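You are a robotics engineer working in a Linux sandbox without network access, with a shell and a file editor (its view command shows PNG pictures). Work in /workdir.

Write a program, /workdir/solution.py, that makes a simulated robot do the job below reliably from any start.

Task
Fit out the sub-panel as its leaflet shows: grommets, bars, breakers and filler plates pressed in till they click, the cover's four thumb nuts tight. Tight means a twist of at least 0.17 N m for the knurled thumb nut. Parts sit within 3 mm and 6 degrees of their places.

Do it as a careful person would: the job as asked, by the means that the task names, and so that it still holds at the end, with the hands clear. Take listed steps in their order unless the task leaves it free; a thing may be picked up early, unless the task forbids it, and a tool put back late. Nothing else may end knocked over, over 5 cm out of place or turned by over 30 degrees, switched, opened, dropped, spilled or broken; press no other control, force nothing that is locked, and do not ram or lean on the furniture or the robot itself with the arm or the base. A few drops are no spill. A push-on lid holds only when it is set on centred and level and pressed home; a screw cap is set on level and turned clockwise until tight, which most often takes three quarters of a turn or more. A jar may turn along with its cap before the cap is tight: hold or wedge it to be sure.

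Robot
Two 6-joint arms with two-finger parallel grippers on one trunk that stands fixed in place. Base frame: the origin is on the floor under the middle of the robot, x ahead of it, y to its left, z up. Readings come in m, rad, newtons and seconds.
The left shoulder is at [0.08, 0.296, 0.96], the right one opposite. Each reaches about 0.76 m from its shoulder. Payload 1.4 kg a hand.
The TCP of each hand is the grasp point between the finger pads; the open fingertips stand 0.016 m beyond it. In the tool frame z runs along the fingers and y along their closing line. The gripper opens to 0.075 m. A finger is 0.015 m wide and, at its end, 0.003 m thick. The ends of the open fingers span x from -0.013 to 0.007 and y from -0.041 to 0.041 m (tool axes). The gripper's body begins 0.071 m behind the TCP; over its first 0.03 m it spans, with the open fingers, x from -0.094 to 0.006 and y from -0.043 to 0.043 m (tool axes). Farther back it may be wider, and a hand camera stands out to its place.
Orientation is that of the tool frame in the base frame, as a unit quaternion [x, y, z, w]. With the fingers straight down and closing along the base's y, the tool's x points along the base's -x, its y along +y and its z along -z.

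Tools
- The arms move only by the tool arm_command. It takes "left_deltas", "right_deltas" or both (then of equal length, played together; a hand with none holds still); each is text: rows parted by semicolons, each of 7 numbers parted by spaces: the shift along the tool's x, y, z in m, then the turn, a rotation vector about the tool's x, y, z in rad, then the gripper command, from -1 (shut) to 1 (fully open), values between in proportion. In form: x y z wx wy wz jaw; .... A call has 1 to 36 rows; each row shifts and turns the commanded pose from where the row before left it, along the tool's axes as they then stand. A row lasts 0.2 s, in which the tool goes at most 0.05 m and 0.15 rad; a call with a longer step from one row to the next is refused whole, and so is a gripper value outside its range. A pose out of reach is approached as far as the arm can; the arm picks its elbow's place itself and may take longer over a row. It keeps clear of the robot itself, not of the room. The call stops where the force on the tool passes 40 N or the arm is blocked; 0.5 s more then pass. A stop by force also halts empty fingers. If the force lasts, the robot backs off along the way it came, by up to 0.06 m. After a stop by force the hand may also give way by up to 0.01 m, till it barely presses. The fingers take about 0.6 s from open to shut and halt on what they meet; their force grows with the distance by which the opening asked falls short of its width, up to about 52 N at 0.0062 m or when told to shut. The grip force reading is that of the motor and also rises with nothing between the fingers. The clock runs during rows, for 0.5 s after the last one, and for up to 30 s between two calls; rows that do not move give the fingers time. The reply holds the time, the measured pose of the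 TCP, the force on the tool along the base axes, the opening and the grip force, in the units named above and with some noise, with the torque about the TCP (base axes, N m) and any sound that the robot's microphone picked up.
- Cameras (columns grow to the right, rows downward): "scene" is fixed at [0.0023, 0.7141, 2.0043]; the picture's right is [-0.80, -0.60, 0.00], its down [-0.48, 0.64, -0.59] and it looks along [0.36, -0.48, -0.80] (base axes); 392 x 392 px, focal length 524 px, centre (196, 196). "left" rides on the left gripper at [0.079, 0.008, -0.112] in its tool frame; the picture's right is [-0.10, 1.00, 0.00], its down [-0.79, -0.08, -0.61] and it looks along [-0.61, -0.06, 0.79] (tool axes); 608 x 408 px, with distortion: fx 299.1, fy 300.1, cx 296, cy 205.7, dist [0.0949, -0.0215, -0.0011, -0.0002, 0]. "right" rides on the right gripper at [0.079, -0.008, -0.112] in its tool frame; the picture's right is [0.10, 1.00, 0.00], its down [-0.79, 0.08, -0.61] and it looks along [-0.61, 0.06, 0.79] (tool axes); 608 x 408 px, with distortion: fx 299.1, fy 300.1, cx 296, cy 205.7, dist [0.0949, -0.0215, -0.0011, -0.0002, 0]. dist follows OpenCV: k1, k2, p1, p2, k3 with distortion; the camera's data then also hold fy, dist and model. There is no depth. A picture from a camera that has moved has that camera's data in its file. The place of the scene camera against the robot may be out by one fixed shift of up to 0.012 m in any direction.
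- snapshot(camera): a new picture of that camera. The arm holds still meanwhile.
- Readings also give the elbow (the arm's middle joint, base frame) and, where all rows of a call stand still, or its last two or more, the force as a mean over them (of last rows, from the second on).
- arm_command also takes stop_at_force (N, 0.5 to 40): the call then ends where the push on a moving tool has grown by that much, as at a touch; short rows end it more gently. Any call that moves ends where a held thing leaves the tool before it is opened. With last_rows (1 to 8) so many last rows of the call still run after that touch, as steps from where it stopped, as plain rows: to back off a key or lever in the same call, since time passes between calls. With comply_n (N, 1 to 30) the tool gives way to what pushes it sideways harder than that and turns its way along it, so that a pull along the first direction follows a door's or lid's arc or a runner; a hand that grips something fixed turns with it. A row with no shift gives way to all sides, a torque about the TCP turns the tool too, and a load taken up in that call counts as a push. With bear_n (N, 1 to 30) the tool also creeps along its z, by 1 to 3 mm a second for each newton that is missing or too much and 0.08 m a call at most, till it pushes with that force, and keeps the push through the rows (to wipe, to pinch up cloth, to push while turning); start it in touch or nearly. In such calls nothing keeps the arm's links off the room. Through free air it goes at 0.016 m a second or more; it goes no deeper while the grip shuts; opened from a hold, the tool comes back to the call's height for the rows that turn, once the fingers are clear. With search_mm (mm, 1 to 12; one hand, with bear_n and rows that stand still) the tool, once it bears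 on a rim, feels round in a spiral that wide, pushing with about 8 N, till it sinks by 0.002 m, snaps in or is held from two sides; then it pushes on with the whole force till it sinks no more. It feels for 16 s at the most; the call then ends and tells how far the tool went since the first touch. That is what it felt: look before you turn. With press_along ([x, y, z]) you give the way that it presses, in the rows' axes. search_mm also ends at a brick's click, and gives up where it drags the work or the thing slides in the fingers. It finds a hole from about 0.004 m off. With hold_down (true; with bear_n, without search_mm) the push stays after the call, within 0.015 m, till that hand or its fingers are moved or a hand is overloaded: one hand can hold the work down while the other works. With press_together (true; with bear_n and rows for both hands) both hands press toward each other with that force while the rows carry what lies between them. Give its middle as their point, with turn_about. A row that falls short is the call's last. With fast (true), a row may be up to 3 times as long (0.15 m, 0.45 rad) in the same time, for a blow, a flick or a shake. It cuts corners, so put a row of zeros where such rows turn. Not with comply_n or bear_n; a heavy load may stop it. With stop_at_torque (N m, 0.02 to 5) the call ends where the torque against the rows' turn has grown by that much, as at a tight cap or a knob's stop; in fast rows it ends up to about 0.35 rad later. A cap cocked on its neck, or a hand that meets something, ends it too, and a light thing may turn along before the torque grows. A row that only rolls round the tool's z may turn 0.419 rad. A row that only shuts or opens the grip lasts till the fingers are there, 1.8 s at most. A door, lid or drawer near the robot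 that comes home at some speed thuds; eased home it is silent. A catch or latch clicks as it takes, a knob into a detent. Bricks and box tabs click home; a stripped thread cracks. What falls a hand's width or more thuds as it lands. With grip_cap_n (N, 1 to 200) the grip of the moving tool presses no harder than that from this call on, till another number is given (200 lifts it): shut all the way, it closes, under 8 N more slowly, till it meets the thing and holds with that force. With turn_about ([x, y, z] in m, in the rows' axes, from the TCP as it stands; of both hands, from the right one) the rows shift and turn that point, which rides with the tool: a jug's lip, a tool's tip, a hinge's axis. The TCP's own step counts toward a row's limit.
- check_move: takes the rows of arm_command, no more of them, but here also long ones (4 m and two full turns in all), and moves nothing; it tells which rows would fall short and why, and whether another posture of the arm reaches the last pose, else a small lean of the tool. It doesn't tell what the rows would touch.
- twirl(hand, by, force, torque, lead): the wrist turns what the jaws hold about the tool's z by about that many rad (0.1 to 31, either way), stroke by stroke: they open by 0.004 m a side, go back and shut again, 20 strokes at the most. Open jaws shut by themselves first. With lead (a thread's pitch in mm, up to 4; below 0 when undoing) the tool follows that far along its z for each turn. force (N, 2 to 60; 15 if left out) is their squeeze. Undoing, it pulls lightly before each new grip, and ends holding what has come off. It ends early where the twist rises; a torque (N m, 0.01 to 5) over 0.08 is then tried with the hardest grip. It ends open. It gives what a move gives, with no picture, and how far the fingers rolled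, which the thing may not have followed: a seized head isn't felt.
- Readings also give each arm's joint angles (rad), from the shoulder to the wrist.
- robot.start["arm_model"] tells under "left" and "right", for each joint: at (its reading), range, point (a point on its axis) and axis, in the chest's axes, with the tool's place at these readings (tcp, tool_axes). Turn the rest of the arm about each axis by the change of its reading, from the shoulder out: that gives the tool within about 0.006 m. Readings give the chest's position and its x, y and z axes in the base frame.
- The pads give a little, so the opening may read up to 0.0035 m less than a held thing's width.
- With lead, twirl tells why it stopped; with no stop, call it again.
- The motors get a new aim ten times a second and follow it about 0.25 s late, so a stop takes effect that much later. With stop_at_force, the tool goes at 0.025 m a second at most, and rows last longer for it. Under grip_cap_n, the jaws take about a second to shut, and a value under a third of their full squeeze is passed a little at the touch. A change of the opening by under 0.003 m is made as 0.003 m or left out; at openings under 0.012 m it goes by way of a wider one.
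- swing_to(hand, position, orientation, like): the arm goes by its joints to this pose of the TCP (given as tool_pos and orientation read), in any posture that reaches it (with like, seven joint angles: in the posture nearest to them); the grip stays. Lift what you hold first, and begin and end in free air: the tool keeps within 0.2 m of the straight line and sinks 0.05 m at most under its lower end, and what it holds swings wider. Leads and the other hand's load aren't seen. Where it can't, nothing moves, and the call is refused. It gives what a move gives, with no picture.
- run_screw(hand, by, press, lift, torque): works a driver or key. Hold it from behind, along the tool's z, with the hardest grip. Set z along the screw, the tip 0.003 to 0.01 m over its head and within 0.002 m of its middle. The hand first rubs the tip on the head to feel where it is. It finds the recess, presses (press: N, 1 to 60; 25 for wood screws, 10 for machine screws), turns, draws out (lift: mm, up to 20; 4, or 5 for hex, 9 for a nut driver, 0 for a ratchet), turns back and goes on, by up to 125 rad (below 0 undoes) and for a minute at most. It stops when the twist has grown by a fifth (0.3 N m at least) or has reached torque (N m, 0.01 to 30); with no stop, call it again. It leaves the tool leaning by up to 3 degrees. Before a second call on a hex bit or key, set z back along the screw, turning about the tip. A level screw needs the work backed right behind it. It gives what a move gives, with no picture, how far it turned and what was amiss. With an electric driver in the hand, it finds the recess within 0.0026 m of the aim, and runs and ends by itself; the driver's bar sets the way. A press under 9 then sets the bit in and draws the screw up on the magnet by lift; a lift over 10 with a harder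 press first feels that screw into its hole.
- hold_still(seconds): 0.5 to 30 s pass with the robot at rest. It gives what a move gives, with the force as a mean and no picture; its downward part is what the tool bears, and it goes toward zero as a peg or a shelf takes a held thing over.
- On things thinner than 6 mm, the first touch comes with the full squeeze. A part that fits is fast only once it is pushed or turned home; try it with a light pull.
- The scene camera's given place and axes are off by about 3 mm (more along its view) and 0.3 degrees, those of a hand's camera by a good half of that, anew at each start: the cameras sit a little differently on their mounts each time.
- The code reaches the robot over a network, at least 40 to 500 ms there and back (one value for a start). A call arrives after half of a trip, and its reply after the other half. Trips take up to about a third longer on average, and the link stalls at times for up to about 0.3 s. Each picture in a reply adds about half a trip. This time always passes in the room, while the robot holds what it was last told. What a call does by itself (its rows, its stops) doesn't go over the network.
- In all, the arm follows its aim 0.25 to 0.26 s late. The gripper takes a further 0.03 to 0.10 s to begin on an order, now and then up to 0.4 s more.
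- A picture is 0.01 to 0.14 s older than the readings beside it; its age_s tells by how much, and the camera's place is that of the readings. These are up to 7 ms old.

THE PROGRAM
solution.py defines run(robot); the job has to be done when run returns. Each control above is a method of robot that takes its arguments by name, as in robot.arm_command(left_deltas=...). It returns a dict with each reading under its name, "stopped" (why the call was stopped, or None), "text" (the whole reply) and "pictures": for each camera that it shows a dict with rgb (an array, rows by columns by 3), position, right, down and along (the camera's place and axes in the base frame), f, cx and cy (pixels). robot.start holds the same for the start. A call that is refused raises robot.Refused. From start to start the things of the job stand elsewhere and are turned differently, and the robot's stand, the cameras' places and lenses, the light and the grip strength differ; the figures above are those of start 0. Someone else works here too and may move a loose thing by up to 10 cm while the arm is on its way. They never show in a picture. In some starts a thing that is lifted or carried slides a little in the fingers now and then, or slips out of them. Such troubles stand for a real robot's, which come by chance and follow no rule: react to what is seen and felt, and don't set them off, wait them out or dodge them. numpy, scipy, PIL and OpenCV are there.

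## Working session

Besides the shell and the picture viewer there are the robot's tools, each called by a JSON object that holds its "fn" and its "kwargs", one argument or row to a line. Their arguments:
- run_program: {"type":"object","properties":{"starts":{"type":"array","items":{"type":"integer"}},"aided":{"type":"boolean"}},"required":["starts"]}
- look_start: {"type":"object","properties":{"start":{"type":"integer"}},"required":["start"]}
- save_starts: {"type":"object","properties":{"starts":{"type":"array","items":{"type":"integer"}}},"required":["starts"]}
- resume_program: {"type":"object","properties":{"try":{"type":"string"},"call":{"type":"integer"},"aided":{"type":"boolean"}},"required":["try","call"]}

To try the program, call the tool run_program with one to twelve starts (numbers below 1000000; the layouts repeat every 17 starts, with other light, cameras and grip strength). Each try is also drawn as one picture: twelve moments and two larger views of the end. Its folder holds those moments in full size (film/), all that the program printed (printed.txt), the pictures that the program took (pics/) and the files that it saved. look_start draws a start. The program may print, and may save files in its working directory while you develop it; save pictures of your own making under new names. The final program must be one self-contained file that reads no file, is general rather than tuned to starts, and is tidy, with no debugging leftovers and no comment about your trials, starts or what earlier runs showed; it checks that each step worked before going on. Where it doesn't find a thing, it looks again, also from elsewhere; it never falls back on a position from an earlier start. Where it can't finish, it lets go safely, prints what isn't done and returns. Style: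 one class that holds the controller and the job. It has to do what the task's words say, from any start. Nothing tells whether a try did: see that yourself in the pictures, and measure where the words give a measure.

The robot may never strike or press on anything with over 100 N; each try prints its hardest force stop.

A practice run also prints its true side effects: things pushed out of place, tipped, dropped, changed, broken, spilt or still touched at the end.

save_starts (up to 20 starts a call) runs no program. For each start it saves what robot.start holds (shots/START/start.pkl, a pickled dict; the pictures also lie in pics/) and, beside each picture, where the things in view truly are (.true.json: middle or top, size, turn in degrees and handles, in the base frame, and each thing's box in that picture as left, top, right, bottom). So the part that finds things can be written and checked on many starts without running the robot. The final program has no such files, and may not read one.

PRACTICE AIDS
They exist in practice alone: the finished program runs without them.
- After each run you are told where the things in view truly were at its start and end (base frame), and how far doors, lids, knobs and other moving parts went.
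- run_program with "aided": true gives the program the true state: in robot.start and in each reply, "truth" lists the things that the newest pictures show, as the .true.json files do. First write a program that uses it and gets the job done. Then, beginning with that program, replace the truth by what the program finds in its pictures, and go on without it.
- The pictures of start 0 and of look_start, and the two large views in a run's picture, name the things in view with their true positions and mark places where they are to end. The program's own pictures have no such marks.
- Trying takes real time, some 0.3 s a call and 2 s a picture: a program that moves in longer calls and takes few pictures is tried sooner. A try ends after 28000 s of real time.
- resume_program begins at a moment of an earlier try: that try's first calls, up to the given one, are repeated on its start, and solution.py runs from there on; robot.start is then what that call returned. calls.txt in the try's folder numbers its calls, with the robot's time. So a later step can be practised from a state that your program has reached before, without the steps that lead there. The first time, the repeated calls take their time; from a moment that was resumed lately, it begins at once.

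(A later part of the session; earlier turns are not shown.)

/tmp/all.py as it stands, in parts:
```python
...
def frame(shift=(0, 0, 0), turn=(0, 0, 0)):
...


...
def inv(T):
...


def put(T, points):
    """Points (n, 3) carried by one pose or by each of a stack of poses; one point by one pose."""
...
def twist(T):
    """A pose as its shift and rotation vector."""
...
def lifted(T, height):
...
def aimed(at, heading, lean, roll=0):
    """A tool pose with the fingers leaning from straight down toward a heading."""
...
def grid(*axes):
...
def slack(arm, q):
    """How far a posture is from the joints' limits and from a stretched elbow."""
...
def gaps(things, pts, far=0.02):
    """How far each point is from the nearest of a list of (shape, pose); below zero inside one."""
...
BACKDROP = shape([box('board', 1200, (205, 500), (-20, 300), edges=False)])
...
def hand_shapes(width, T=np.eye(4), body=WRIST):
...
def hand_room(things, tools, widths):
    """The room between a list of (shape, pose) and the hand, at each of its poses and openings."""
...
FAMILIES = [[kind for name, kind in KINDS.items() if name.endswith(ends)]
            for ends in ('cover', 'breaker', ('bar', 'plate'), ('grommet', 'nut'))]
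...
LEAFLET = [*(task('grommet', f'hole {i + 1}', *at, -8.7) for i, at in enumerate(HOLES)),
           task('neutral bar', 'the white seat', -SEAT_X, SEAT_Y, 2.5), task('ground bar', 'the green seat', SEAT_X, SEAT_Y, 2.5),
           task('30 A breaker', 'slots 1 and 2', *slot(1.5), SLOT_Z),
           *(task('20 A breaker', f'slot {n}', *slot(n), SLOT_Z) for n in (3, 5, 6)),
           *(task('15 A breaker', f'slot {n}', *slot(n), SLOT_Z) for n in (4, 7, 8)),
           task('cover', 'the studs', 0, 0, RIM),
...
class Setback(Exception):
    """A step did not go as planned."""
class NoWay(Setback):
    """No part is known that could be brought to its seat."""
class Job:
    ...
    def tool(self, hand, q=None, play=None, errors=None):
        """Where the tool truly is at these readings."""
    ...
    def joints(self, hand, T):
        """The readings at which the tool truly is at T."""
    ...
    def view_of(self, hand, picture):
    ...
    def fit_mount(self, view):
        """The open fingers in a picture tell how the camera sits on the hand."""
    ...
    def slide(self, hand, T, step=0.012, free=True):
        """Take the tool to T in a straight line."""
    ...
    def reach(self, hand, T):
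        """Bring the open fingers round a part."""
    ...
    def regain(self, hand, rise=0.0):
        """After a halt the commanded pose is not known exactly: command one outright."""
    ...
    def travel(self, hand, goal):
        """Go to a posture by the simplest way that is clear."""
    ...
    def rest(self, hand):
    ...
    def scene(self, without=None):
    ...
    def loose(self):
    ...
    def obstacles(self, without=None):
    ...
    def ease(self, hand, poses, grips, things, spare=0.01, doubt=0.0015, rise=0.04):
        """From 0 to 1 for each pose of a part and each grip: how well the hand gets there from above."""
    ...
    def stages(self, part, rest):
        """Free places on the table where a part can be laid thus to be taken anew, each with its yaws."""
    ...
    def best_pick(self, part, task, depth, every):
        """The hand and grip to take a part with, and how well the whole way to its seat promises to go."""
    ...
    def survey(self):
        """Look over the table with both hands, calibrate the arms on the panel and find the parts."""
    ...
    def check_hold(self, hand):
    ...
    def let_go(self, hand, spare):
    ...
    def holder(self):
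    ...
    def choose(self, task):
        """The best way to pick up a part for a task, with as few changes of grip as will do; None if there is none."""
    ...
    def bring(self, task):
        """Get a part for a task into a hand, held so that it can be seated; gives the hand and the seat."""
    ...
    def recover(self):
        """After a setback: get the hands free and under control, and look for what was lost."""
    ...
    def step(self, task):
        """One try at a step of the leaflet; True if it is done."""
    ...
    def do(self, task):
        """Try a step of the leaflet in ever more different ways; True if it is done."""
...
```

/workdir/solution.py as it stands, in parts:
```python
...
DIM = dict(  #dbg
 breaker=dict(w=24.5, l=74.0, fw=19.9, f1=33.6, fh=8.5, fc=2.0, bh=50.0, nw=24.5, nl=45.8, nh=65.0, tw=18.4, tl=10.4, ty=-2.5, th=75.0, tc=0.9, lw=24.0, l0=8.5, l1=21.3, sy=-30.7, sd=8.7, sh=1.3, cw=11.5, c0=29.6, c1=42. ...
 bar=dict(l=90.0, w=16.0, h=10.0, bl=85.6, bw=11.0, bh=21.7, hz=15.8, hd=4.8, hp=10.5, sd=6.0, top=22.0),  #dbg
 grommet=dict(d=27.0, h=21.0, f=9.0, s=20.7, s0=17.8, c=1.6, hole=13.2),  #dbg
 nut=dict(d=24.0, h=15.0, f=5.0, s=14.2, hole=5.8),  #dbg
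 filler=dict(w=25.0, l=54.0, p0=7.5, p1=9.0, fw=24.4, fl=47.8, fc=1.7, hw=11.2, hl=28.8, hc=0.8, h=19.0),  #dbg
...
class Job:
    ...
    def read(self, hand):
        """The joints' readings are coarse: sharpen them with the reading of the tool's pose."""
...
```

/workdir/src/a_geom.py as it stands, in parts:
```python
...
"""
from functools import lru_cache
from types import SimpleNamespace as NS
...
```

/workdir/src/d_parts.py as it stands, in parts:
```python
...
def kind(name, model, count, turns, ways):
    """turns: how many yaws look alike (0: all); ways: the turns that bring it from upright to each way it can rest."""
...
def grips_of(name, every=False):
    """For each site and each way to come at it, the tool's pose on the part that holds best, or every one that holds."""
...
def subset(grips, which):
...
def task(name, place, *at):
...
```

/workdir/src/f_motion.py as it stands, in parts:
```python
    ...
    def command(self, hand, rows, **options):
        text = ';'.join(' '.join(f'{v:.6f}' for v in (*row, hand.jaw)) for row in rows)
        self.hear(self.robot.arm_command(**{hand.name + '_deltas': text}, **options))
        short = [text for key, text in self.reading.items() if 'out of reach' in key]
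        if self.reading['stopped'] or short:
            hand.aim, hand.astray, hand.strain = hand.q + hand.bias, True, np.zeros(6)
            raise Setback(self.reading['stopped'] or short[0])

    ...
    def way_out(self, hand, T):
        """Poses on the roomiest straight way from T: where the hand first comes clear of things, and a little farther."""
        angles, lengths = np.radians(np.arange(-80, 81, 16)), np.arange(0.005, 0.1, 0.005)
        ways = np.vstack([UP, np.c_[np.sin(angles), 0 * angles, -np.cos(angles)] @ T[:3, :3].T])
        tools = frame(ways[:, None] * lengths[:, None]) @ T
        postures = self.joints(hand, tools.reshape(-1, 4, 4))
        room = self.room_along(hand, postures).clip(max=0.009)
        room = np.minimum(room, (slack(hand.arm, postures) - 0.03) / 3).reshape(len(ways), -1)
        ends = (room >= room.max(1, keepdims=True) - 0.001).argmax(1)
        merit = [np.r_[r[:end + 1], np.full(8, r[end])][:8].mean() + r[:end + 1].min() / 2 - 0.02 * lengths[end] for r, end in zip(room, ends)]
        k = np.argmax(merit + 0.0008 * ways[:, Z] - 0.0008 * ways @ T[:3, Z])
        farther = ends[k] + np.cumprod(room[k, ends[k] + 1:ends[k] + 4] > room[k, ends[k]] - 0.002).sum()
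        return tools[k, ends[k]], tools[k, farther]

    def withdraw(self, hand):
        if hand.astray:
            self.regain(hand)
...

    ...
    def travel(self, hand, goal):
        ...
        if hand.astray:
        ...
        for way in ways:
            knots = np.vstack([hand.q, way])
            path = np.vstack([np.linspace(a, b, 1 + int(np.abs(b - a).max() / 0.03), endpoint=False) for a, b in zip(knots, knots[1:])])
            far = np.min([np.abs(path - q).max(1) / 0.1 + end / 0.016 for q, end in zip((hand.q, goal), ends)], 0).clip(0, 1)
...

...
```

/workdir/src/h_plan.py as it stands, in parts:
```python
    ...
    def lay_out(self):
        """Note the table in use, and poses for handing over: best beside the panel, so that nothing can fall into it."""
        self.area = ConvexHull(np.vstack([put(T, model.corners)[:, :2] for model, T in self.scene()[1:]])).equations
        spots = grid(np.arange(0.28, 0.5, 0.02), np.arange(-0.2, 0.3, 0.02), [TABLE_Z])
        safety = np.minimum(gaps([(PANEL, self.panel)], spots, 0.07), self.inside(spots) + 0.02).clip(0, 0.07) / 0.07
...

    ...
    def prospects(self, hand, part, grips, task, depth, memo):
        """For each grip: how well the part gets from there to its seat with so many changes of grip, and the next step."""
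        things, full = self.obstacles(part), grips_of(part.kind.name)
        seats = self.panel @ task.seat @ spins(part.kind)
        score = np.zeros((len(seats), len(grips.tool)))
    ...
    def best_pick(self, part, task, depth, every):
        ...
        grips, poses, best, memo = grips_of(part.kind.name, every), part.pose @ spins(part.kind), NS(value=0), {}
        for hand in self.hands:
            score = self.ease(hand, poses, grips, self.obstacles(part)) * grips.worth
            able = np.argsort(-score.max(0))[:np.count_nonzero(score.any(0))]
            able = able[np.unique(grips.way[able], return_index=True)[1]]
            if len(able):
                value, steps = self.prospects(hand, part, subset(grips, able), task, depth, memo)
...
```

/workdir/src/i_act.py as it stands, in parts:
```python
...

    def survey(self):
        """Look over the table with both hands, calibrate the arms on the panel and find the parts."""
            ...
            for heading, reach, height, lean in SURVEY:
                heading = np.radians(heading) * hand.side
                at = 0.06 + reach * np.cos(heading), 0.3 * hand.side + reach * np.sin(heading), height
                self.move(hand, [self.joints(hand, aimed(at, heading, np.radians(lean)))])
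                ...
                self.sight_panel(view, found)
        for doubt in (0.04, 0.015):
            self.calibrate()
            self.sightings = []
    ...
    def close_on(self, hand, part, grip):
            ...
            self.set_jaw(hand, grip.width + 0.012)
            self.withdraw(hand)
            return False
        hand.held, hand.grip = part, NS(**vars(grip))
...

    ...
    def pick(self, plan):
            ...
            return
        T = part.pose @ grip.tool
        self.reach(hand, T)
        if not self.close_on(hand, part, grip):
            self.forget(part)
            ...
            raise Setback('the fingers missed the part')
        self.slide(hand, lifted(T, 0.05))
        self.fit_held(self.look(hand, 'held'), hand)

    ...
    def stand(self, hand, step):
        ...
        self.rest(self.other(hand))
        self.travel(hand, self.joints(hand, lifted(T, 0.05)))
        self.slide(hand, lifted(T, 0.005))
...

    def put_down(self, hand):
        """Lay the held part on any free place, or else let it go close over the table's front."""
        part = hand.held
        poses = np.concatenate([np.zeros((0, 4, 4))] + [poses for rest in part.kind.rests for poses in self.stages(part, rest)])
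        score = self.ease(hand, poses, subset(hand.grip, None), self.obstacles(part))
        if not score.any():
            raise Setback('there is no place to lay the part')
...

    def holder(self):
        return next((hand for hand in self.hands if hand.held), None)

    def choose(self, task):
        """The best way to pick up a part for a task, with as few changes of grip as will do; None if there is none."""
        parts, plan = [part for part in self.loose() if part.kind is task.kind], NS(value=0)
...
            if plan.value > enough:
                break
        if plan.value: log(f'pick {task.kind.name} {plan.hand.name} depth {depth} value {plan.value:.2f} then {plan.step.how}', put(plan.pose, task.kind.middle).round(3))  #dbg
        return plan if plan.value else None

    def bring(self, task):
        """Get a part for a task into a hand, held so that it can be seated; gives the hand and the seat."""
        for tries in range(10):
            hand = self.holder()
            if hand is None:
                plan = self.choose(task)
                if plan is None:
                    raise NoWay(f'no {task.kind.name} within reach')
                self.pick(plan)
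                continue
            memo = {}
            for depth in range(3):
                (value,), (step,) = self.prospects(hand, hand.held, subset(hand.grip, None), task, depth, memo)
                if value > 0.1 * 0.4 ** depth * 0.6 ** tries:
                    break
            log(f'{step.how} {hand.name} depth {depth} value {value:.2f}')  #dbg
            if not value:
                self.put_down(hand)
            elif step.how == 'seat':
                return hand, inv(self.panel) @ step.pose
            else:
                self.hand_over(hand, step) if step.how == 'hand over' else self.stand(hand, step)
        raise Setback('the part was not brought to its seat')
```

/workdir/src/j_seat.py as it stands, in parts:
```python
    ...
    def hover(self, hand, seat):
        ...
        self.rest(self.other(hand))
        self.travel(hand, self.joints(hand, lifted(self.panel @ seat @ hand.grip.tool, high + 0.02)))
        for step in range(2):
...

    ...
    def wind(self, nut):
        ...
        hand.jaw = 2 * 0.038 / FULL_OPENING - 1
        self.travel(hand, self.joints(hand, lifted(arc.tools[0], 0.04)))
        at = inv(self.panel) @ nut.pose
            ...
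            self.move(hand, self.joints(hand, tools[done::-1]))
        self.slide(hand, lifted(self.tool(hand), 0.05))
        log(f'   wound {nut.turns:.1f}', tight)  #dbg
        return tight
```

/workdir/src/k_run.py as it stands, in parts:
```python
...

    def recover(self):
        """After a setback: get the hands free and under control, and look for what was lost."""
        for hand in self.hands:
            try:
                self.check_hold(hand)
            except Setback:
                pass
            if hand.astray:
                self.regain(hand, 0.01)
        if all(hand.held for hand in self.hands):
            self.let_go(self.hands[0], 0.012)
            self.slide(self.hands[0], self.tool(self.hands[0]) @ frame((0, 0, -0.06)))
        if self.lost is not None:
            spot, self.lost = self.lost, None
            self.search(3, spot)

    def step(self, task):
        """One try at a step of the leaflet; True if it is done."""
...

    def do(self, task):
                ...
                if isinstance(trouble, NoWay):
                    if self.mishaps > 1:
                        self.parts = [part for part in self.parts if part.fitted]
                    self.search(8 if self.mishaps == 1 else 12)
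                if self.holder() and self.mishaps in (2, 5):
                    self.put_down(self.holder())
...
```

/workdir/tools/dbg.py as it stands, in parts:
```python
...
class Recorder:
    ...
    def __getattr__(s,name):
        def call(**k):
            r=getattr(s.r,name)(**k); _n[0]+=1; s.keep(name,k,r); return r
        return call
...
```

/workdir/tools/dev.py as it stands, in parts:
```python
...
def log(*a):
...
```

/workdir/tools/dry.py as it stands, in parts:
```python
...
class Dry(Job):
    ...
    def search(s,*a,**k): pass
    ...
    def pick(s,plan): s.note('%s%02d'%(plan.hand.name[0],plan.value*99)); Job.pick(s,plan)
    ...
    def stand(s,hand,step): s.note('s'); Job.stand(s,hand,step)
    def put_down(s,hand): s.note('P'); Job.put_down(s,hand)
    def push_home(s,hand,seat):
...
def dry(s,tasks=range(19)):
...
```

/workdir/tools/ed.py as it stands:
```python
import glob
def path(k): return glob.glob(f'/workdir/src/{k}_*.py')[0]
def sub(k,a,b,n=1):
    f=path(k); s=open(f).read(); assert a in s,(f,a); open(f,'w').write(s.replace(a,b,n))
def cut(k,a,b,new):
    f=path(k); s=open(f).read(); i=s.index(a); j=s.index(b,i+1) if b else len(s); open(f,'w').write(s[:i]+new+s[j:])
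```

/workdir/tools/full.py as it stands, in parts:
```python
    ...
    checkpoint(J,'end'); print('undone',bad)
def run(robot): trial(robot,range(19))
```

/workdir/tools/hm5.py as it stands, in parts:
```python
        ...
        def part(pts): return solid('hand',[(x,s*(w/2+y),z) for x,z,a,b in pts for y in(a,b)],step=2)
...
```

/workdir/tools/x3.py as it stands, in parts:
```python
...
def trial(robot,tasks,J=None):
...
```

```bash
cd /workdir/tools && cat > /tmp/e9.py <<'E'
from ed import *
sub('f',"k = np.argmax(merit + 0.0008 * ways[:, Z] - 0.0008 * ways @ T[:3, Z])","k = np.argmax(merit + (0.03 if hand.held else 0.0008) * ways[:, Z] - 0.0008 * ways @ T[:3, Z])")
sub('f',"    def withdraw(",'''    def raised(self, hand, T, height):
        """The posture at a height over T, or as high as the arm can go there."""
        postures = self.joints(hand, lifted(T, np.linspace(height, 0, 9)))
        return postures[np.minimum(slack(hand.arm, postures), 0.03).argmax()]

    def withdraw(''')
sub('f',"            knots = np.vstack([hand.q, way])\n","            knots = np.vstack([hand.q, np.clip(way, *(hand.arm.limits + (0.03, -0.03)).T)])\n")
sub('i',"        self.slide(hand, lifted(T, 0.05))\n        self.fit_held","        self.withdraw(hand)\n        self.fit_held")
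sub('i',"        T = part.pose @ grip.tool\n        self.reach(hand, T)\n","        self.reach(hand, part.pose @ grip.tool)\n")
sub('i',"self.travel(hand, self.joints(hand, lifted(T, 0.05)))","self.travel(hand, self.raised(hand, T, 0.05))")
sub('j',"self.travel(hand, self.joints(hand, lifted(self.panel @ seat @ hand.grip.tool, high + 0.02)))","self.travel(hand, self.raised(hand, lifted(self.panel @ seat @ hand.grip.tool, high), 0.02))")
sub('j',"self.travel(hand, self.joints(hand, lifted(arc.tools[0], 0.04)))","self.travel(hand, self.raised(hand, arc.tools[0], 0.04))")
sub('j',"        self.slide(hand, lifted(self.tool(hand), 0.05))\n        log(f'   wound","        self.withdraw(hand)\n        log(f'   wound")
sub('h',"        spots = grid(np.arange(0.28, 0.5","""        back = max(put(inv(self.panel) @ T, model.corners)[:, Y].max() for model, T in self.scene()[1:])
        self.bounds = [(BACKDROP, self.panel @ frame((0, max(0, back - 0.19), 0)))]
        spots = grid(np.arange(0.28, 0.5""")
sub('h',"Note the table in use, and","Note how much of the table is in use, and")
cut('i',"    def choose(","    def bring(",'''    def choose(self, task):
        """The best way to pick up a part for a task, with as few changes of grip as will do; None if there is none."""
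        parts, plan = [part for part in self.loose() if part.kind is task.kind], NS(value=0)
        for every, depth, enough in ((False, 0, 0.3), (False, 1, 0.1), (False, 2, 0.02), (True, 1, 0.02), (True, 2, 0)):
            plan = max([plan] + [self.best_pick(part, task, depth, every) for part in parts], key=lambda plan: plan.value)
            if plan.value > enough:
                break
        if plan.value: log(f'pick {task.kind.name} {plan.hand.name} depth {depth} value {plan.value:.2f} then {plan.step.how}', put(plan.pose, task.kind.middle).round(3))  #dbg
        return plan if plan.value else None

    def set_aside(self, part, shapes):
        """Lay a part somewhere clear of these shapes; False if no hand can take it."""
        plan = self.best_pick(part, None, 0, False)
        if plan.value:
            log('ASIDE', part.kind.name, plan.hand.name, put(part.pose, part.kind.middle).round(3))  #dbg
            self.pick(plan)
        if self.holder():
            self.put_down(self.holder(), shapes)
        return plan.value > 0

    def make_room(self, task):
        """Move a part that keeps the hands from one that a task needs; False if there is no such part."""
        known, self.parts = self.parts, [part for part in self.parts if part.fitted or part.kind is task.kind]
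        plan = self.choose(task)
        self.parts = known
        if plan is None:
            return False
        T = plan.pose @ plan.grip.tool
        others = [part for part in self.loose() if part is not plan.part]
        rooms = [hand_room([(part.kind.model, part.pose)], T[None], plan.grip.width + 0.01)[0] for part in others]
        return any(self.set_aside(others[i], hand_shapes(plan.grip.width, T)) for i in np.argsort(rooms) if rooms[i] < 0.006)

''')
sub('i',"""                if plan is None:
                    raise NoWay(f'no {task.kind.name} within reach')
                self.pick(plan)
""","""                if plan:
                    self.pick(plan)
                elif not self.make_room(task):
                    raise NoWay(f'no {task.kind.name} within reach')
""")
sub('i',"def put_down(self, hand):","def put_down(self, hand, shapes=()):")
sub('i','"""Lay the held part on any free place, or else let it go close over the table\'s front."""','"""Lay the held part on any free place that is clear of these shapes."""')
sub('i',"        score = self.ease(hand, poses, subset(hand.grip, None), self.obstacles(part))\n","        poses = poses[gaps(shapes, put(poses, part.kind.skin), 0.04).min(1) > 0.03]\n        score = self.ease(hand, poses, subset(hand.grip, None), self.obstacles(part))\n")
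sub('h',"        things, full = self.obstacles(part), grips_of(part.kind.name)\n","""        if task is None:
            return np.ones(len(grips.tool)), [None] * len(grips.tool)
        things, full = self.obstacles(part), grips_of(part.kind.name)
""")
E
PYTHONPATH=. python3 /tmp/e9.py; ./par dry.py "range(17,23)" "range(23,29)" | sed 's/\[travel[^]]*-0.0[0-9]\]//g'
```

```text
17 32s 154MB 0:r75 1:r85 2:FAIL(no grommet w [[0.71, 0.04]]) 3:l50h 4:l36 5:l55 6:l36 7:l28h 8:l11sl30 9:r38 10:l12sr32 11:l02sl21h 12:r38sr77 13:l98a231/6 14:r85a99/42 15:r89a240/6 16:l75a69/48 17:r39 18:l37sr75
Traceback (most recent call last):
  File "/workdir/tools/dry.py", line 63, in <module>
    for s in eval(sys.argv[1]): dry(s,eval(sys.argv[2]) if len(sys.argv)>2 else range(19))
                                ~~~^^^^^^^^^^^^^^^^^^^^^^^^^^^^^^^^^^^^^^^^^^^^^^^^^^^^^^^
  File "/workdir/tools/dry.py", line 54, in dry
    J.step(tk)
    ~~~~~~^^^^
  File "/tmp/all.py", line 1904, in step
    hand, seat = self.bring(task)
                 ~~~~~~~~~~^^^^^^
  File "/tmp/all.py", line 1660, in bring
    elif not self.make_room(task):
             ~~~~~~~~~~~~~~^^^^^^
  File "/tmp/all.py", line 1650, in make_room
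    return any(self.set_aside(others[i], hand_shapes(plan.grip.width, T)) for i in np.argsort(rooms) if rooms[i] < 0.006)
  File "/tmp/all.py", line 1650, in <genexpr>
    return any(self.set_aside(others[i], hand_shapes(plan.grip.width, T)) for i in np.argsort(rooms) if rooms[i] < 0.006)
               ~~~~~~~~~~~~~~^^^^^^^^^^^^^^^^^^^^^^^^^^^^^^^^^^^^^^^^^^^^
  File "/tmp/all.py", line 1637, in set_aside
    self.put_down(self.holder(), shapes)
    ~~~~~~~~~~~~~^^^^^^^^^^^^^^^^^^^^^^^
TypeError: Dry.put_down() takes 2 positional arguments but 3 were given
23 47s 154MB 0:l93 1:l43 2:l28sr78 3:l58h 4:l58h 5:l35h 6:l48 7:l29h 8:l18h 9:l48 10:l16hh 11:r01hh 12:r42sr98 13:l99a240/0 14:r98a231/6 15:r96a240/0 16:l46a228/12 17:l41 18:l44sr94
24 14s 154MB 0:l85 1:r89 2:r85 3:l97 4:l45h 5:l28h 6:l20h 7:l06h 8:-- 9:l23sr46 10:l22h 11:l21h 12:r98 13:l99a240/0 14:r93a123/30 15:r99a240/6 16:l89a96/36 17:l29sr60 18:l30sr85
25 16s 154MB 0:l93 1:r89 2:l80 3:l97 4:l43h 5:l27sl70 6:l24sl48 7:l30h 8:l19h 9:l48 10:l21h 11:l11hh 12:r98 13:l99a240/0 14:r96a141/24 15:r99a240/0 16:l75a132/30 17:l30 18:l42sr85
26 16s 154MB 0:l85 1:l80 2:-- 3:l54h 4:l48h 5:l26sl66 6:l44 7:l26h 8:l12hh 9:l41 10:l14sl35 11:l04sl22h 12:r93 13:l99a240/0 14:r89a108/36 15:r99a240/6 16:l85a105/42 17:r54 18:l38sr77
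27 12s 154MB 0:l93 1:r93 2:r93 3:l49h 4:l49sr98 5:l37h 6:l26h 7:l31h 8:l21h 9:l48 10:l21h 11:l16h 12:r49sr98 13:l99a240/0 14:r96a156/24 15:r99a240/0 16:l93a135/30 17:l38 18:l51
28 10s 154MB 0:l93 1:l89 2:r73 3:l42h 4:l46h 5:l27sl70 6:l48 7:l69 8:l17sl48 9:l48 10:l22h 11:l16sr48 12:r48sr96 13:l99a240/0 14:r96a138/24 15:r99a240/0 16:r68a147/24 17:r45 18:l42sr85
```

```bash
cd /workdir/tools && cat > /tmp/e10.py <<'E'
from ed import *
cut('i',"    def put_down(","    def holder(",'''    def put_down(self, hand, shapes=()):
        """Lay the held part on a free place that is clear of these shapes: in a way it can rest, else as it is held."""
        part, kind = hand.held, hand.held.kind
        held = [frame(turn=twist(aimed((0, 0, 0), 0, lean) @ inv(hand.grip.tool))[3:]) @ frame(-kind.middle) for lean in (0, 0.5)]
        for rests in (kind.rests, [NS(pose=lifted(T, -put(T, kind.skin)[:, Z].min())) for T in held]):
            poses = np.concatenate([np.zeros((0, 4, 4))] + [poses for rest in rests for poses in self.stages(part, rest)])
            poses = poses[gaps(shapes, put(poses, kind.skin), 0.04).min(1) > 0.03]
            score = self.ease(hand, poses, subset(hand.grip, None), self.obstacles(part))
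            if score.any():
                return self.stand(hand, NS(pose=poses[score.argmax()]))
        raise Setback('there is no place to lay the part')

''')
sub('f',"""            raise Setback(self.reading['stopped'] or short[0])""","""            raise Setback(self.reading['stopped'] or short[0])""")
cut('k',"    def recover(","    def step(",'''    def recover(self):
        """After a setback: get the hands free and under control, and look for what was lost."""
        for hand in self.hands:
            if hand.astray:
                self.regain(hand, 0.01)
            with suppress(Setback):
                self.check_hold(hand)
        if all(hand.held for hand in self.hands):
            self.let_go(self.hands[0], 0.012)
            self.withdraw(self.hands[0])
        if self.lost is not None:
            spot, self.lost = self.lost, None
            self.search(3, spot)

''')
sub('k',"""                    if self.mishaps > 1:
                        self.parts = [part for part in self.parts if part.fitted]
""","""                    if self.mishaps > 1:
                        family = next(family for family in FAMILIES if task.kind in family)
                        self.parts = [part for part in self.parts if part.fitted or self.mishaps < 4 and part.kind not in family]
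""")
open(path('k'),'a').write('''
    def clear_away(self):
        """Lay down what is still held and take the hands out of the way."""
        for hand in self.hands * 3:
            with suppress(Setback, self.robot.Refused):
                self.lost = None
                self.recover()
                if hand.held:
                    self.put_down(hand)
                self.rest(hand)

    def work(self):
        """Follow the leaflet as far as it goes; gives the steps that are not done."""
        undone = list(LEAFLET)
        if self.prepare():
            while undone and self.do(undone[0]):
                undone.pop(0)
            self.clear_away()
        return undone


def run(robot):
    undone = Job(robot).work()
    print('Not done: ' + ', '.join(f'{task.kind.name} ({task.place})' for task in undone) if undone else 'The panel is fitted out.')
''')
sub('k',"    def clear_away(",'''    def prepare(self):
        """Survey the table, from other places if that fails; False if the panel is not found."""
        for attempt in range(3):
            with suppress(Setback, self.robot.Refused):
                self.survey(attempt)
                return True
        return False

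    def clear_away(''')
sub('a',"from functools import","from contextlib import suppress\nfrom functools import")
sub('i',"def survey(self):","def survey(self, attempt=0):")
sub('i',"""        for hand in self.hands:
            self.fit_mount(self.view_of(hand, self.robot.start['pictures'][hand.name]))
        for hand in self.hands:
            hand.jaw = -1
""","""        for hand in self.hands if not attempt else ():
            self.fit_mount(self.view_of(hand, self.robot.start['pictures'][hand.name]))
        for hand in self.hands:
            if hand.astray:
                self.regain(hand)
            hand.jaw = -1
""")
sub('i',"heading = np.radians(heading) * hand.side\n","heading = np.radians(heading - 10 * attempt) * hand.side\n")
sub('i',"        for doubt in (0.04, 0.015):\n","        if self.panel is None:\n            raise Setback('the panel does not show')\n        for doubt in (0.04, 0.015):\n")
E
PYTHONPATH=. python3 /tmp/e10.py; sed -i "s/def put_down(s,hand): s.note('P'); Job.put_down(s,hand)/def put_down(s,*a): s.note('P'); Job.put_down(s,*a)/" dry.py; ./par dry.py "[18,19]" "[20,21,22]" | sed 's/\[travel[^]]*-0.0[0-9]\]//g'; cat x3.py
```

```text
18 46s 219MB 0:r75 1:r80 2:r85 3:l43h 4:l43h 5:l20h 6:l18h 7:l23h 8:l50Psl99Psl04hhsr41 9:l18h 10:l14h 11:l02sl21h 12:r85 13:l96a204/12 14:r85a84/42 15:r99a240/0 16:l75a42/48 17:r52 18:l37sr75
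19 11s 219MB 0:r93 1:r93 2:r89 3:l51h 4:l26h 5:r35h 6:l38 7:l34h 8:l18sr48 9:r48 10:l30h 11:l23sr48 12:r60 13:l99a237/0 14:r96a168/18 15:l69a240/0 16:-- 17:l33sr66 18:l47sr94
20 35s 154MB 0:r93 1:r93 2:r93 3:l58h 4:l58h 5:l28h 6:l24h 7:l29h 8:r07sr38 9:l24h 10:l17h 11:l10sl21h 12:r77 13:r99a240/6 14:r93a147/18 15:r99a240/0 16:-- 17:r66 18:r70
21 20s 154MB 0:l85 1:r85 2:l35 3:l30h 4:l52h 5:l27h 6:l43 7:l55 8:l36 9:l16sl41 10:l11hh 11:l10hh 12:r93 13:l99a240/6 14:r89a105/36 15:r99a240/6 16:l85a102/42 17:l28sr54 18:l38sr77
22 17s 154MB 0:r89 1:r89 2:r80 3:l33h 4:l34h 5:l34h 6:l21h 7:l15h 8:l04sl22h 9:l22h 10:l21h 11:l22h 12:r98 13:l98a234/6 14:r93a114/30 15:r99a240/0 16:r34a87/48 17:r54 18:l42sr85
import traceback
def trial(robot,tasks,J=None):
    if J is None: J=Job(Recorder(robot)); J.survey()
    bad=[]
    for i in tasks:
        tk=LEAFLET[i]
        checkpoint(J,'task %d'%i)
        t=_time.process_time(); ok=J.do(tk); log('RESULT',i,tk.kind.name,tk.place,ok,'tries',J.mishaps+1,'cpu %.0f'%(_time.process_time()-t))
        if not ok:
            bad.append(i)
            if len(bad)>1 or i==12: break
            try:
                J.recover()
                if J.holder(): J.put_down(J.holder())
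            except Setback: break
    for h in J.hands: J.rest(h)
    checkpoint(J,'end'); print('undone',bad)
```

```bash
cd /workdir/tools && python3 - <<'E'
s=open('dbg.py').read()
s=s.replace("            r=getattr(s.r,name)(**k);","            if _n[1]>4800: raise SystemError('out of time')\n            r=getattr(s.r,name)(**k);")
open('dbg.py','w').write(s)
s=open('x3.py').read()
s=s.replace("    for h in J.hands: J.rest(h)\n","    J.clear_away()\n").replace("def trial(","def trial(*a):\n    try: trial_(*a)\n    except Exception: log('CRASH',traceback.format_exc()); print('crash')\n    import resource; log('mem',resource.getrusage(0).ru_maxrss//1000,'cpu',_time.process_time())\ndef trial_(")
open('x3.py','w').write(s); open('full.py','w').write(s+"\ndef run(robot): trial(robot,range(19))\n")
E
sed -i 's/^def run(robot):$/def run(robot):/' ../src/k_run.py; cd .. && python3 tools/build.py tools/full.py && python3 -c "import ast;ast.parse(open('solution.py').read())"
free -m
```

```text
               total        used        free      shared  buff/cache   available
Mem:            3984         335        3527          13         345        3649
Swap:              0           0           0
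```

{"fn": "run_program", "kwargs": {
  "starts": [29,30,31,32,33,35,36,39],
  "aided": true
}}

```text
start 29: the program ran to its end; ended at 4803 s after 2363 calls; force stops 1, the hardest at 42 N; side effects: none; picture: runs/037_start29/film.png
truly, at the start (base frame, m): panel cover middle [0.402, -0.5, 0.751], turned 73.0 degrees; cable grommet middle [0.332, -0.034, 0.75], turned 110.0 degrees; cable grommet middle [0.338, -0.258, 0.75], turned 142.0 degrees; cable grommet middle [0.272, -0.018, 0.75], turned -104.0 degrees; neutral bar middle [0.304, 0.09, 0.748], turned 165.0 degrees; ground bar middle [0.296, 0.34, 0.748], turned -153.0 degrees; twenty amp breaker middle [0.597, 0.061, 0.777], turned -134.0 degrees; fifteen amp breaker middle [0.538, 0.143, 0.752], turned 56.0 degrees; fifteen amp breaker middle [0.305, 0.161, 0.752], turned 0.0 degrees; twenty amp breaker middle [0.572, 0.293, 0.752], turned 176.0 degrees; fifteen amp breaker middle [0.436, 0.22, 0.752], turned -88.0 degrees; twenty amp breaker middle [0.399, 0.124, 0.752], turned 35.0 degrees; thirty amp breaker middle [0.448, 0.364, 0.766], turned 161.0 degrees; knurled thumb nut middle [0.311, -0.082, 0.747], turned 94.0 degrees; knurled thumb nut middle [0.301, -0.196, 0.747], turned -162.0 degrees; knurled thumb nut middle [0.326, -0.145, 0.747], turned 174.0 degrees
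truly, at the end (base frame, m): panel cover middle [0.47, -0.13, 0.835], turned -90.0 degrees; twenty amp breaker middle [0.488, -0.064, 0.81], turned -90.0 degrees; fifteen amp breaker middle [0.488, -0.091, 0.81], turned -90.0 degrees; fifteen amp breaker middle [0.488, -0.169, 0.81], turned -90.0 degrees; twenty amp breaker middle [0.488, -0.143, 0.81], turned -90.0 degrees; fifteen amp breaker middle [0.488, -0.195, 0.81], turned -91.0 degrees; twenty amp breaker middle [0.488, -0.117, 0.81], turned -90.0 degrees; thirty amp breaker middle [0.488, -0.025, 0.81], turned -90.0 degrees; knurled thumb nut middle [0.311, -0.082, 0.747], turned 94.0 degrees; knurled thumb nut middle [0.557, -0.277, 0.835], turned -1.0 degrees; knurled thumb nut middle [0.383, 0.017, 0.833], turned -35.0 degrees; knurled thumb nut middle [0.299, 0.033, 0.747], turned -91.0 degrees; filler plate middle [0.315, 0.247, 0.749], turned 58.0 degrees; filler plate middle [0.453, 0.267, 0.749], turned -104.0 degrees; sub-panel leaflet middle [0.749, -0.364, 0.873], turned -89.0 degrees; label feeder middle [0.934, -0.465, 0.777], turned 90.0 degrees
crash

start 30: the program ran to its end; ended at 4467 s after 2038 calls; force stops 0; side effects: none; picture: runs/037_start30/film.png
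truly, at the start (base frame, m): panel cover middle [0.422, -0.434, 0.751], turned 90.0 degrees; cable grommet middle [0.28, 0.361, 0.75], turned -55.0 degrees; cable grommet middle [0.262, -0.073, 0.75], turned 176.0 degrees; cable grommet middle [0.329, -0.039, 0.75], turned -117.0 degrees; neutral bar middle [0.395, 0.209, 0.748], turned -178.0 degrees; ground bar middle [0.28, 0.184, 0.748], turned -123.0 degrees; twenty amp breaker middle [0.598, 0.15, 0.752], turned -91.0 degrees; fifteen amp breaker middle [0.564, 0.402, 0.752], turned -151.0 degrees; fifteen amp breaker middle [0.511, 0.263, 0.752], turned -163.0 degrees; twenty amp breaker middle [0.619, 0.325, 0.753], turned -134.0 degrees; fifteen amp breaker middle [0.381, 0.159, 0.777], turned -100.0 degrees; twenty amp breaker middle [0.299, 0.064, 0.752], turned 15.0 degrees; thirty amp breaker middle [0.457, 0.402, 0.766], turned -145.0 degrees; knurled thumb nut middle [0.319, -0.128, 0.747], turned -33.0 degrees; knurled thumb nut middle [0.281, -0.197, 0.747], turned -1.0 degrees; knurled thumb nut middle [0.26, -0.138, 0.747], turned 130.0 degrees
truly, at the end (base frame, m): panel cover middle [0.47, -0.081, 0.835], turned -90.0 degrees; twenty amp breaker middle [0.598, 0.15, 0.752], turned -91.0 degrees; fifteen amp breaker middle [0.488, -0.119, 0.81], turned -90.0 degrees; fifteen amp breaker middle [0.488, -0.145, 0.81], turned -91.0 degrees; twenty amp breaker middle [0.488, -0.014, 0.81], turned -90.0 degrees; fifteen amp breaker middle [0.488, -0.041, 0.81], turned -90.0 degrees; twenty amp breaker middle [0.488, -0.067, 0.81], turned -90.0 degrees; thirty amp breaker middle [0.488, 0.025, 0.81], turned -90.0 degrees; knurled thumb nut middle [0.557, 0.067, 0.833], turned -51.0 degrees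; knurled thumb nut middle [0.557, -0.227, 0.833], turned -22.0 degrees; knurled thumb nut middle [0.383, -0.227, 0.833], turned -61.0 degrees; knurled thumb nut middle [0.383, 0.067, 0.833], turned -80.0 degrees; filler plate middle [0.488, -0.173, 0.828], turned 90.0 degrees; filler plate middle [0.488, -0.199, 0.828], turned -90.0 degrees
undone [8]

start 31: the program ran to its end; ended at 3801 s after 1420 calls; force stops 0; side effects: none; picture: runs/037_start31/film.png
truly, at the start (base frame, m): panel cover middle [0.33, -0.518, 0.751], turned -162.0 degrees; cable grommet middle [0.414, 0.157, 0.75], turned 156.0 degrees; cable grommet middle [0.326, 0.067, 0.75], turned -165.0 degrees; cable grommet middle [0.306, -0.33, 0.75], turned 114.0 degrees; neutral bar middle [0.231, 0.077, 0.748], turned 173.0 degrees; ground bar middle [0.263, 0.281, 0.751], turned -97.0 degrees; twenty amp breaker middle [0.449, 0.07, 0.777], turned 82.0 degrees; fifteen amp breaker middle [0.197, 0.268, 0.752], turned 153.0 degrees; fifteen amp breaker middle [0.467, 0.235, 0.752], turned 103.0 degrees; twenty amp breaker middle [0.355, 0.37, 0.752], turned 78.0 degrees; fifteen amp breaker middle [0.432, 0.305, 0.752], turned 134.0 degrees; twenty amp breaker middle [0.326, 0.173, 0.752], turned 100.0 degrees; thirty amp breaker middle [0.485, 0.15, 0.766], turned -89.0 degrees; knurled thumb nut middle [0.236, -0.143, 0.747], turned -91.0 degrees; knurled thumb nut middle [0.19, 0.365, 0.747], turned -22.0 degrees; filler plate middle [0.252, 0.157, 0.749], turned 179.0 degrees
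truly, at the end (base frame, m): panel cover middle [0.33, -0.518, 0.751], turned -162.0 degrees; cable grommet middle [0.451, -0.055, 0.764], turned 141.0 degrees; cable grommet middle [0.451, -0.13, 0.764], turned -87.0 degrees; cable grommet middle [0.451, -0.205, 0.764], turned 23.0 degrees; neutral bar middle [0.231, 0.077, 0.748], turned 173.0 degrees; ground bar middle [0.306, -0.195, 0.776], turned 90.0 degrees; twenty amp breaker middle [0.388, -0.064, 0.81], turned -90.0 degrees; fifteen amp breaker middle [0.197, 0.268, 0.752], turned 153.0 degrees; fifteen amp breaker middle [0.388, -0.169, 0.81], turned -90.0 degrees; twenty amp breaker middle [0.388, -0.117, 0.81], turned -90.0 degrees; fifteen amp breaker middle [0.388, -0.091, 0.81], turned -89.0 degrees; twenty amp breaker middle [0.388, -0.143, 0.81], turned -90.0 degrees; thirty amp breaker middle [0.388, -0.025, 0.81], turned -89.0 degrees; knurled thumb nut middle [0.234, -0.251, 0.747], turned -79.0 degrees; knurled thumb nut middle [0.19, -0.139, 0.747], turned -19.0 degrees; knurled thumb nut middle [0.236, -0.143, 0.747], turned -91.0 degrees
undone [3, 11]

start 32: the program ran to its end; ended at 3945 s after 2080 calls; force stops 1, the hardest at 40 N; side effects: none; picture: runs/037_start32/film.png
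truly, at the start (base frame, m): panel cover middle [0.377, -0.39, 0.751], turned -7.0 degrees; cable grommet middle [0.248, 0.046, 0.75], turned -110.0 degrees; cable grommet middle [0.225, 0.234, 0.75], turned -156.0 degrees; cable grommet middle [0.567, 0.174, 0.75], turned 52.0 degrees; neutral bar middle [0.305, 0.282, 0.751], turned -90.0 degrees; ground bar middle [0.412, 0.486, 0.748], turned -92.0 degrees; twenty amp breaker middle [0.509, 0.263, 0.777], turned -99.0 degrees; fifteen amp breaker middle [0.525, 0.357, 0.752], turned 142.0 degrees; fifteen amp breaker middle [0.548, 0.511, 0.752], turned 39.0 degrees; twenty amp breaker middle [0.502, 0.426, 0.777], turned -90.0 degrees; fifteen amp breaker middle [0.383, 0.245, 0.752], turned 40.0 degrees; twenty amp breaker middle [0.233, 0.476, 0.752], turned 30.0 degrees; thirty amp breaker middle [0.416, 0.366, 0.777], turned -98.0 degrees; knurled thumb nut middle [0.287, 0.193, 0.747], turned 4.0 degrees; knurled thumb nut middle [0.254, -0.135, 0.747], turned 116.0 degrees; knurled thumb nut middle [0.269, -0.06, 0.747], turned 176.0 degrees
truly, at the end (base frame, m): panel cover middle [0.335, -0.356, 0.751], turned 74.0 degrees; cable grommet middle [0.501, -0.055, 0.764], turned 128.0 degrees; cable grommet middle [0.501, 0.095, 0.764], turned 123.0 degrees; cable grommet middle [0.501, 0.02, 0.764], turned -29.0 degrees; neutral bar middle [0.356, 0.085, 0.776], turned 90.0 degrees; ground bar middle [0.356, -0.045, 0.776], turned -90.0 degrees; twenty amp breaker middle [0.438, 0.033, 0.81], turned -90.0 degrees; fifteen amp breaker middle [0.438, -0.046, 0.81], turned -90.0 degrees; fifteen amp breaker middle [0.438, 0.059, 0.81], turned -89.0 degrees; twenty amp breaker middle [0.438, 0.086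, 0.81], turned -90.0 degrees; fifteen amp breaker middle [0.438, -0.019, 0.81], turned -89.0 degrees; twenty amp breaker middle [0.438, 0.007, 0.81], turned -89.0 degrees; thirty amp breaker middle [0.438, 0.125, 0.81], turned -90.0 degrees; knurled thumb nut middle [0.287, 0.193, 0.747], turned 4.0 degrees; knurled thumb nut middle [0.254, -0.135, 0.747], turned 116.0 degrees; knurled thumb nut middle [0.269, -0.06, 0.747], turned 176.0 degrees
undone [12]

start 33: the program ran to its end; ended at 4727 s after 1779 calls; force stops 0; side effects: none; picture: runs/037_start33/film.png
truly, at the start (base frame, m): panel cover middle [0.404, -0.319, 0.751], turned -2.0 degrees; cable grommet middle [0.288, 0.089, 0.75], turned -91.0 degrees; cable grommet middle [0.263, -0.084, 0.75], turned 117.0 degrees; cable grommet middle [0.287, 0.02, 0.75], turned -146.0 degrees; neutral bar middle [0.226, 0.263, 0.748], turned 71.0 degrees; ground bar middle [0.401, 0.387, 0.748], turned 71.0 degrees; twenty amp breaker middle [0.553, 0.207, 0.777], turned -118.0 degrees; fifteen amp breaker middle [0.552, 0.304, 0.752], turned -89.0 degrees; fifteen amp breaker middle [0.317, 0.512, 0.752], turned 49.0 degrees; twenty amp breaker middle [0.447, 0.285, 0.752], turned -174.0 degrees; fifteen amp breaker middle [0.257, 0.356, 0.752], turned 117.0 degrees; twenty amp breaker middle [0.332, 0.256, 0.752], turned 41.0 degrees; thirty amp breaker middle [0.44, 0.504, 0.766], turned -86.0 degrees; knurled thumb nut middle [0.212, 0.01, 0.747], turned -82.0 degrees; knurled thumb nut middle [0.193, 0.159, 0.747], turned 148.0 degrees; knurled thumb nut middle [0.243, 0.136, 0.747], turned -46.0 degrees
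truly, at the end (base frame, m): panel cover middle [0.404, -0.319, 0.751], turned -2.0 degrees; cable grommet middle [0.288, 0.089, 0.75], turned -91.0 degrees; cable grommet middle [0.501, 0.095, 0.764], turned -168.0 degrees; cable grommet middle [0.287, 0.02, 0.75], turned -146.0 degrees; neutral bar middle [0.226, 0.263, 0.748], turned 71.0 degrees; ground bar middle [0.401, 0.387, 0.748], turned 71.0 degrees; twenty amp breaker middle [0.553, 0.207, 0.777], turned -118.0 degrees; fifteen amp breaker middle [0.552, 0.304, 0.752], turned -89.0 degrees; fifteen amp breaker middle [0.317, 0.512, 0.752], turned 49.0 degrees; twenty amp breaker middle [0.447, 0.285, 0.752], turned -174.0 degrees; fifteen amp breaker middle [0.257, 0.356, 0.752], turned 117.0 degrees; twenty amp breaker middle [0.332, 0.256, 0.752], turned 41.0 degrees; thirty amp breaker middle [0.44, 0.504, 0.766], turned -86.0 degrees; knurled thumb nut middle [0.284, -0.142, 0.747], turned -44.0 degrees; knurled thumb nut middle [0.212, 0.01, 0.747], turned -82.0 degrees; knurled thumb nut middle [0.243, 0.136, 0.747], turned -46.0 degrees
undone [1, 2]

start 35: the program ran to its end; ended at 2029 s after 914 calls; force stops 0; side effects: none; picture: runs/037_start35/film.png
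truly, at the start (base frame, m): panel cover middle [0.541, -0.465, 0.751], turned 168.0 degrees; cable grommet middle [0.438, 0.075, 0.75], turned -162.0 degrees; cable grommet middle [0.497, -0.276, 0.75], turned -122.0 degrees; cable grommet middle [0.438, 0.021, 0.75], turned 97.0 degrees; neutral bar middle [0.416, 0.396, 0.748], turned 175.0 degrees; ground bar middle [0.423, 0.309, 0.748], turned -90.0 degrees; twenty amp breaker middle [0.705, 0.141, 0.752], turned -139.0 degrees; fifteen amp breaker middle [0.672, 0.216, 0.752], turned -64.0 degrees; fifteen amp breaker middle [0.529, 0.233, 0.752], turned 28.0 degrees; twenty amp breaker middle [0.66, 0.413, 0.752], turned 117.0 degrees; fifteen amp breaker middle [0.562, 0.139, 0.752], turned 119.0 degrees; twenty amp breaker middle [0.633, 0.309, 0.752], turned -89.0 degrees; thirty amp breaker middle [0.446, 0.193, 0.766], turned -14.0 degrees; knurled thumb nut middle [0.409, -0.071, 0.747], turned 126.0 degrees; knurled thumb nut middle [0.394, -0.171, 0.747], turned -132.0 degrees; knurled thumb nut middle [0.352, -0.242, 0.747], turned -113.0 degrees
truly, at the end (base frame, m): panel cover middle [0.541, -0.465, 0.751], turned 168.0 degrees; cable grommet middle [0.651, -0.155, 0.764], turned 148.0 degrees; cable grommet middle [0.651, -0.08, 0.764], turned 97.0 degrees; neutral bar middle [0.506, -0.015, 0.776], turned 90.0 degrees; ground bar middle [0.506, -0.145, 0.776], turned 90.0 degrees; twenty amp breaker middle [0.434, 0.18, 0.777], turned 91.0 degrees; fifteen amp breaker middle [0.672, 0.216, 0.752], turned -64.0 degrees; fifteen amp breaker middle [0.377, -0.001, 0.752], turned 1.0 degrees; twenty amp breaker middle [0.588, -0.015, 0.81], turned -90.0 degrees; fifteen amp breaker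 middle [0.562, 0.139, 0.752], turned 119.0 degrees; twenty amp breaker middle [0.588, -0.067, 0.81], turned -90.0 degrees; thirty amp breaker middle [0.588, 0.025, 0.81], turned -89.0 degrees; knurled thumb nut middle [0.409, -0.071, 0.747], turned 126.0 degrees; knurled thumb nut middle [0.394, -0.171, 0.747], turned -132.0 degrees; knurled thumb nut middle [0.352, -0.242, 0.747], turned -113.0 degrees; filler plate middle [0.367, 0.102, 0.749], turned -41.0 degrees
undone [8]

start 36: the program ran to its end; ended at 4250 s after 2080 calls; force stops 0; side effects: none; picture: runs/037_start36/film.png
truly, at the start (base frame, m): panel cover middle [0.442, -0.499, 0.751], turned -1.0 degrees; cable grommet middle [0.292, 0.105, 0.75], turned 69.0 degrees; cable grommet middle [0.306, 0.001, 0.75], turned -5.0 degrees; cable grommet middle [0.323, -0.123, 0.75], turned -52.0 degrees; neutral bar middle [0.345, 0.133, 0.748], turned -93.0 degrees; ground bar middle [0.392, 0.204, 0.748], turned 89.0 degrees; twenty amp breaker middle [0.549, 0.107, 0.777], turned -85.0 degrees; fifteen amp breaker middle [0.552, 0.16, 0.777], turned -90.0 degrees; fifteen amp breaker middle [0.541, 0.247, 0.752], turned 180.0 degrees; twenty amp breaker middle [0.607, 0.357, 0.752], turned 12.0 degrees; fifteen amp breaker middle [0.413, 0.087, 0.777], turned -55.0 degrees; twenty amp breaker middle [0.443, 0.217, 0.752], turned -13.0 degrees; thirty amp breaker middle [0.313, 0.249, 0.766], turned -19.0 degrees; knurled thumb nut middle [0.307, -0.308, 0.747], turned -167.0 degrees; knurled thumb nut middle [0.324, -0.068, 0.747], turned 82.0 degrees; knurled thumb nut middle [0.588, -0.331, 0.747], turned -12.0 degrees
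truly, at the end (base frame, m): panel cover middle [0.47, -0.129, 0.835], turned -90.0 degrees; twenty amp breaker middle [0.488, -0.064, 0.81], turned -90.0 degrees; fifteen amp breaker middle [0.488, -0.195, 0.81], turned -90.0 degrees; fifteen amp breaker middle [0.488, -0.169, 0.81], turned -89.0 degrees; twenty amp breaker middle [0.282, 0.091, 0.777], turned 46.0 degrees; fifteen amp breaker middle [0.488, -0.091, 0.81], turned -89.0 degrees; twenty amp breaker middle [0.488, -0.117, 0.81], turned -90.0 degrees; thirty amp breaker middle [0.488, -0.025, 0.81], turned -91.0 degrees; knurled thumb nut middle [0.557, -0.277, 0.833], turned 39.0 degrees; knurled thumb nut middle [0.383, -0.277, 0.833], turned -148.0 degrees; knurled thumb nut middle [0.557, 0.017, 0.833], turned -96.0 degrees; knurled thumb nut middle [0.383, 0.017, 0.833], turned 176.0 degrees; filler plate middle [0.488, -0.246, 0.828], turned -89.0 degrees; filler plate middle [0.487, -0.221, 0.828], turned 90.0 degrees
undone [8]

start 39: the program ran to its end; ended at 2411 s after 1109 calls; force stops 0; side effects: none; picture: runs/037_start39/film.png
truly, at the start (base frame, m): panel cover middle [0.477, -0.501, 0.751], turned -178.0 degrees; cable grommet middle [0.386, -0.194, 0.75], turned 140.0 degrees; cable grommet middle [0.296, 0.294, 0.75], turned 104.0 degrees; cable grommet middle [0.335, -0.263, 0.75], turned 128.0 degrees; neutral bar middle [0.348, 0.212, 0.748], turned 171.0 degrees; ground bar middle [0.588, 0.311, 0.748], turned -99.0 degrees; twenty amp breaker middle [0.65, 0.232, 0.752], turned 61.0 degrees; fifteen amp breaker middle [0.657, 0.317, 0.752], turned 136.0 degrees; fifteen amp breaker middle [0.424, 0.158, 0.752], turned -116.0 degrees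; twenty amp breaker middle [0.378, 0.344, 0.752], turned 119.0 degrees; fifteen amp breaker middle [0.513, 0.095, 0.752], turned 89.0 degrees; twenty amp breaker middle [0.561, 0.17, 0.752], turned -135.0 degrees; thirty amp breaker middle [0.504, 0.268, 0.766], turned 66.0 degrees; knurled thumb nut middle [0.349, -0.089, 0.747], turned -118.0 degrees; knurled thumb nut middle [0.307, -0.019, 0.747], turned 178.0 degrees; knurled thumb nut middle [0.471, -0.322, 0.747], turned -103.0 degrees
truly, at the end (base frame, m): panel cover middle [0.477, -0.501, 0.751], turned -178.0 degrees; cable grommet middle [0.601, -0.13, 0.764], turned 144.0 degrees; cable grommet middle [0.601, -0.205, 0.764], turned 3.0 degrees; cable grommet middle [0.601, -0.055, 0.764], turned 101.0 degrees; neutral bar middle [0.456, -0.065, 0.776], turned 90.0 degrees; ground bar middle [0.299, 0.131, 0.752], turned 150.0 degrees; twenty amp breaker middle [0.483, -0.057, 0.799], turned 1.0 degrees; fifteen amp breaker middle [0.657, 0.317, 0.752], turned 136.0 degrees; fifteen amp breaker middle [0.424, 0.158, 0.752], turned -116.0 degrees; twenty amp breaker middle [0.538, -0.064, 0.81], turned -90.0 degrees; fifteen amp breaker middle [0.512, 0.094, 0.752], turned 91.0 degrees; twenty amp breaker middle [0.538, -0.117, 0.81], turned -90.0 degrees; thirty amp breaker middle [0.538, -0.025, 0.81], turned -90.0 degrees; knurled thumb nut middle [0.349, -0.089, 0.747], turned -118.0 degrees; knurled thumb nut middle [0.307, -0.019, 0.747], turned 178.0 degrees; knurled thumb nut middle [0.471, -0.322, 0.747], turned -103.0 degrees
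undone [4, 8]
```

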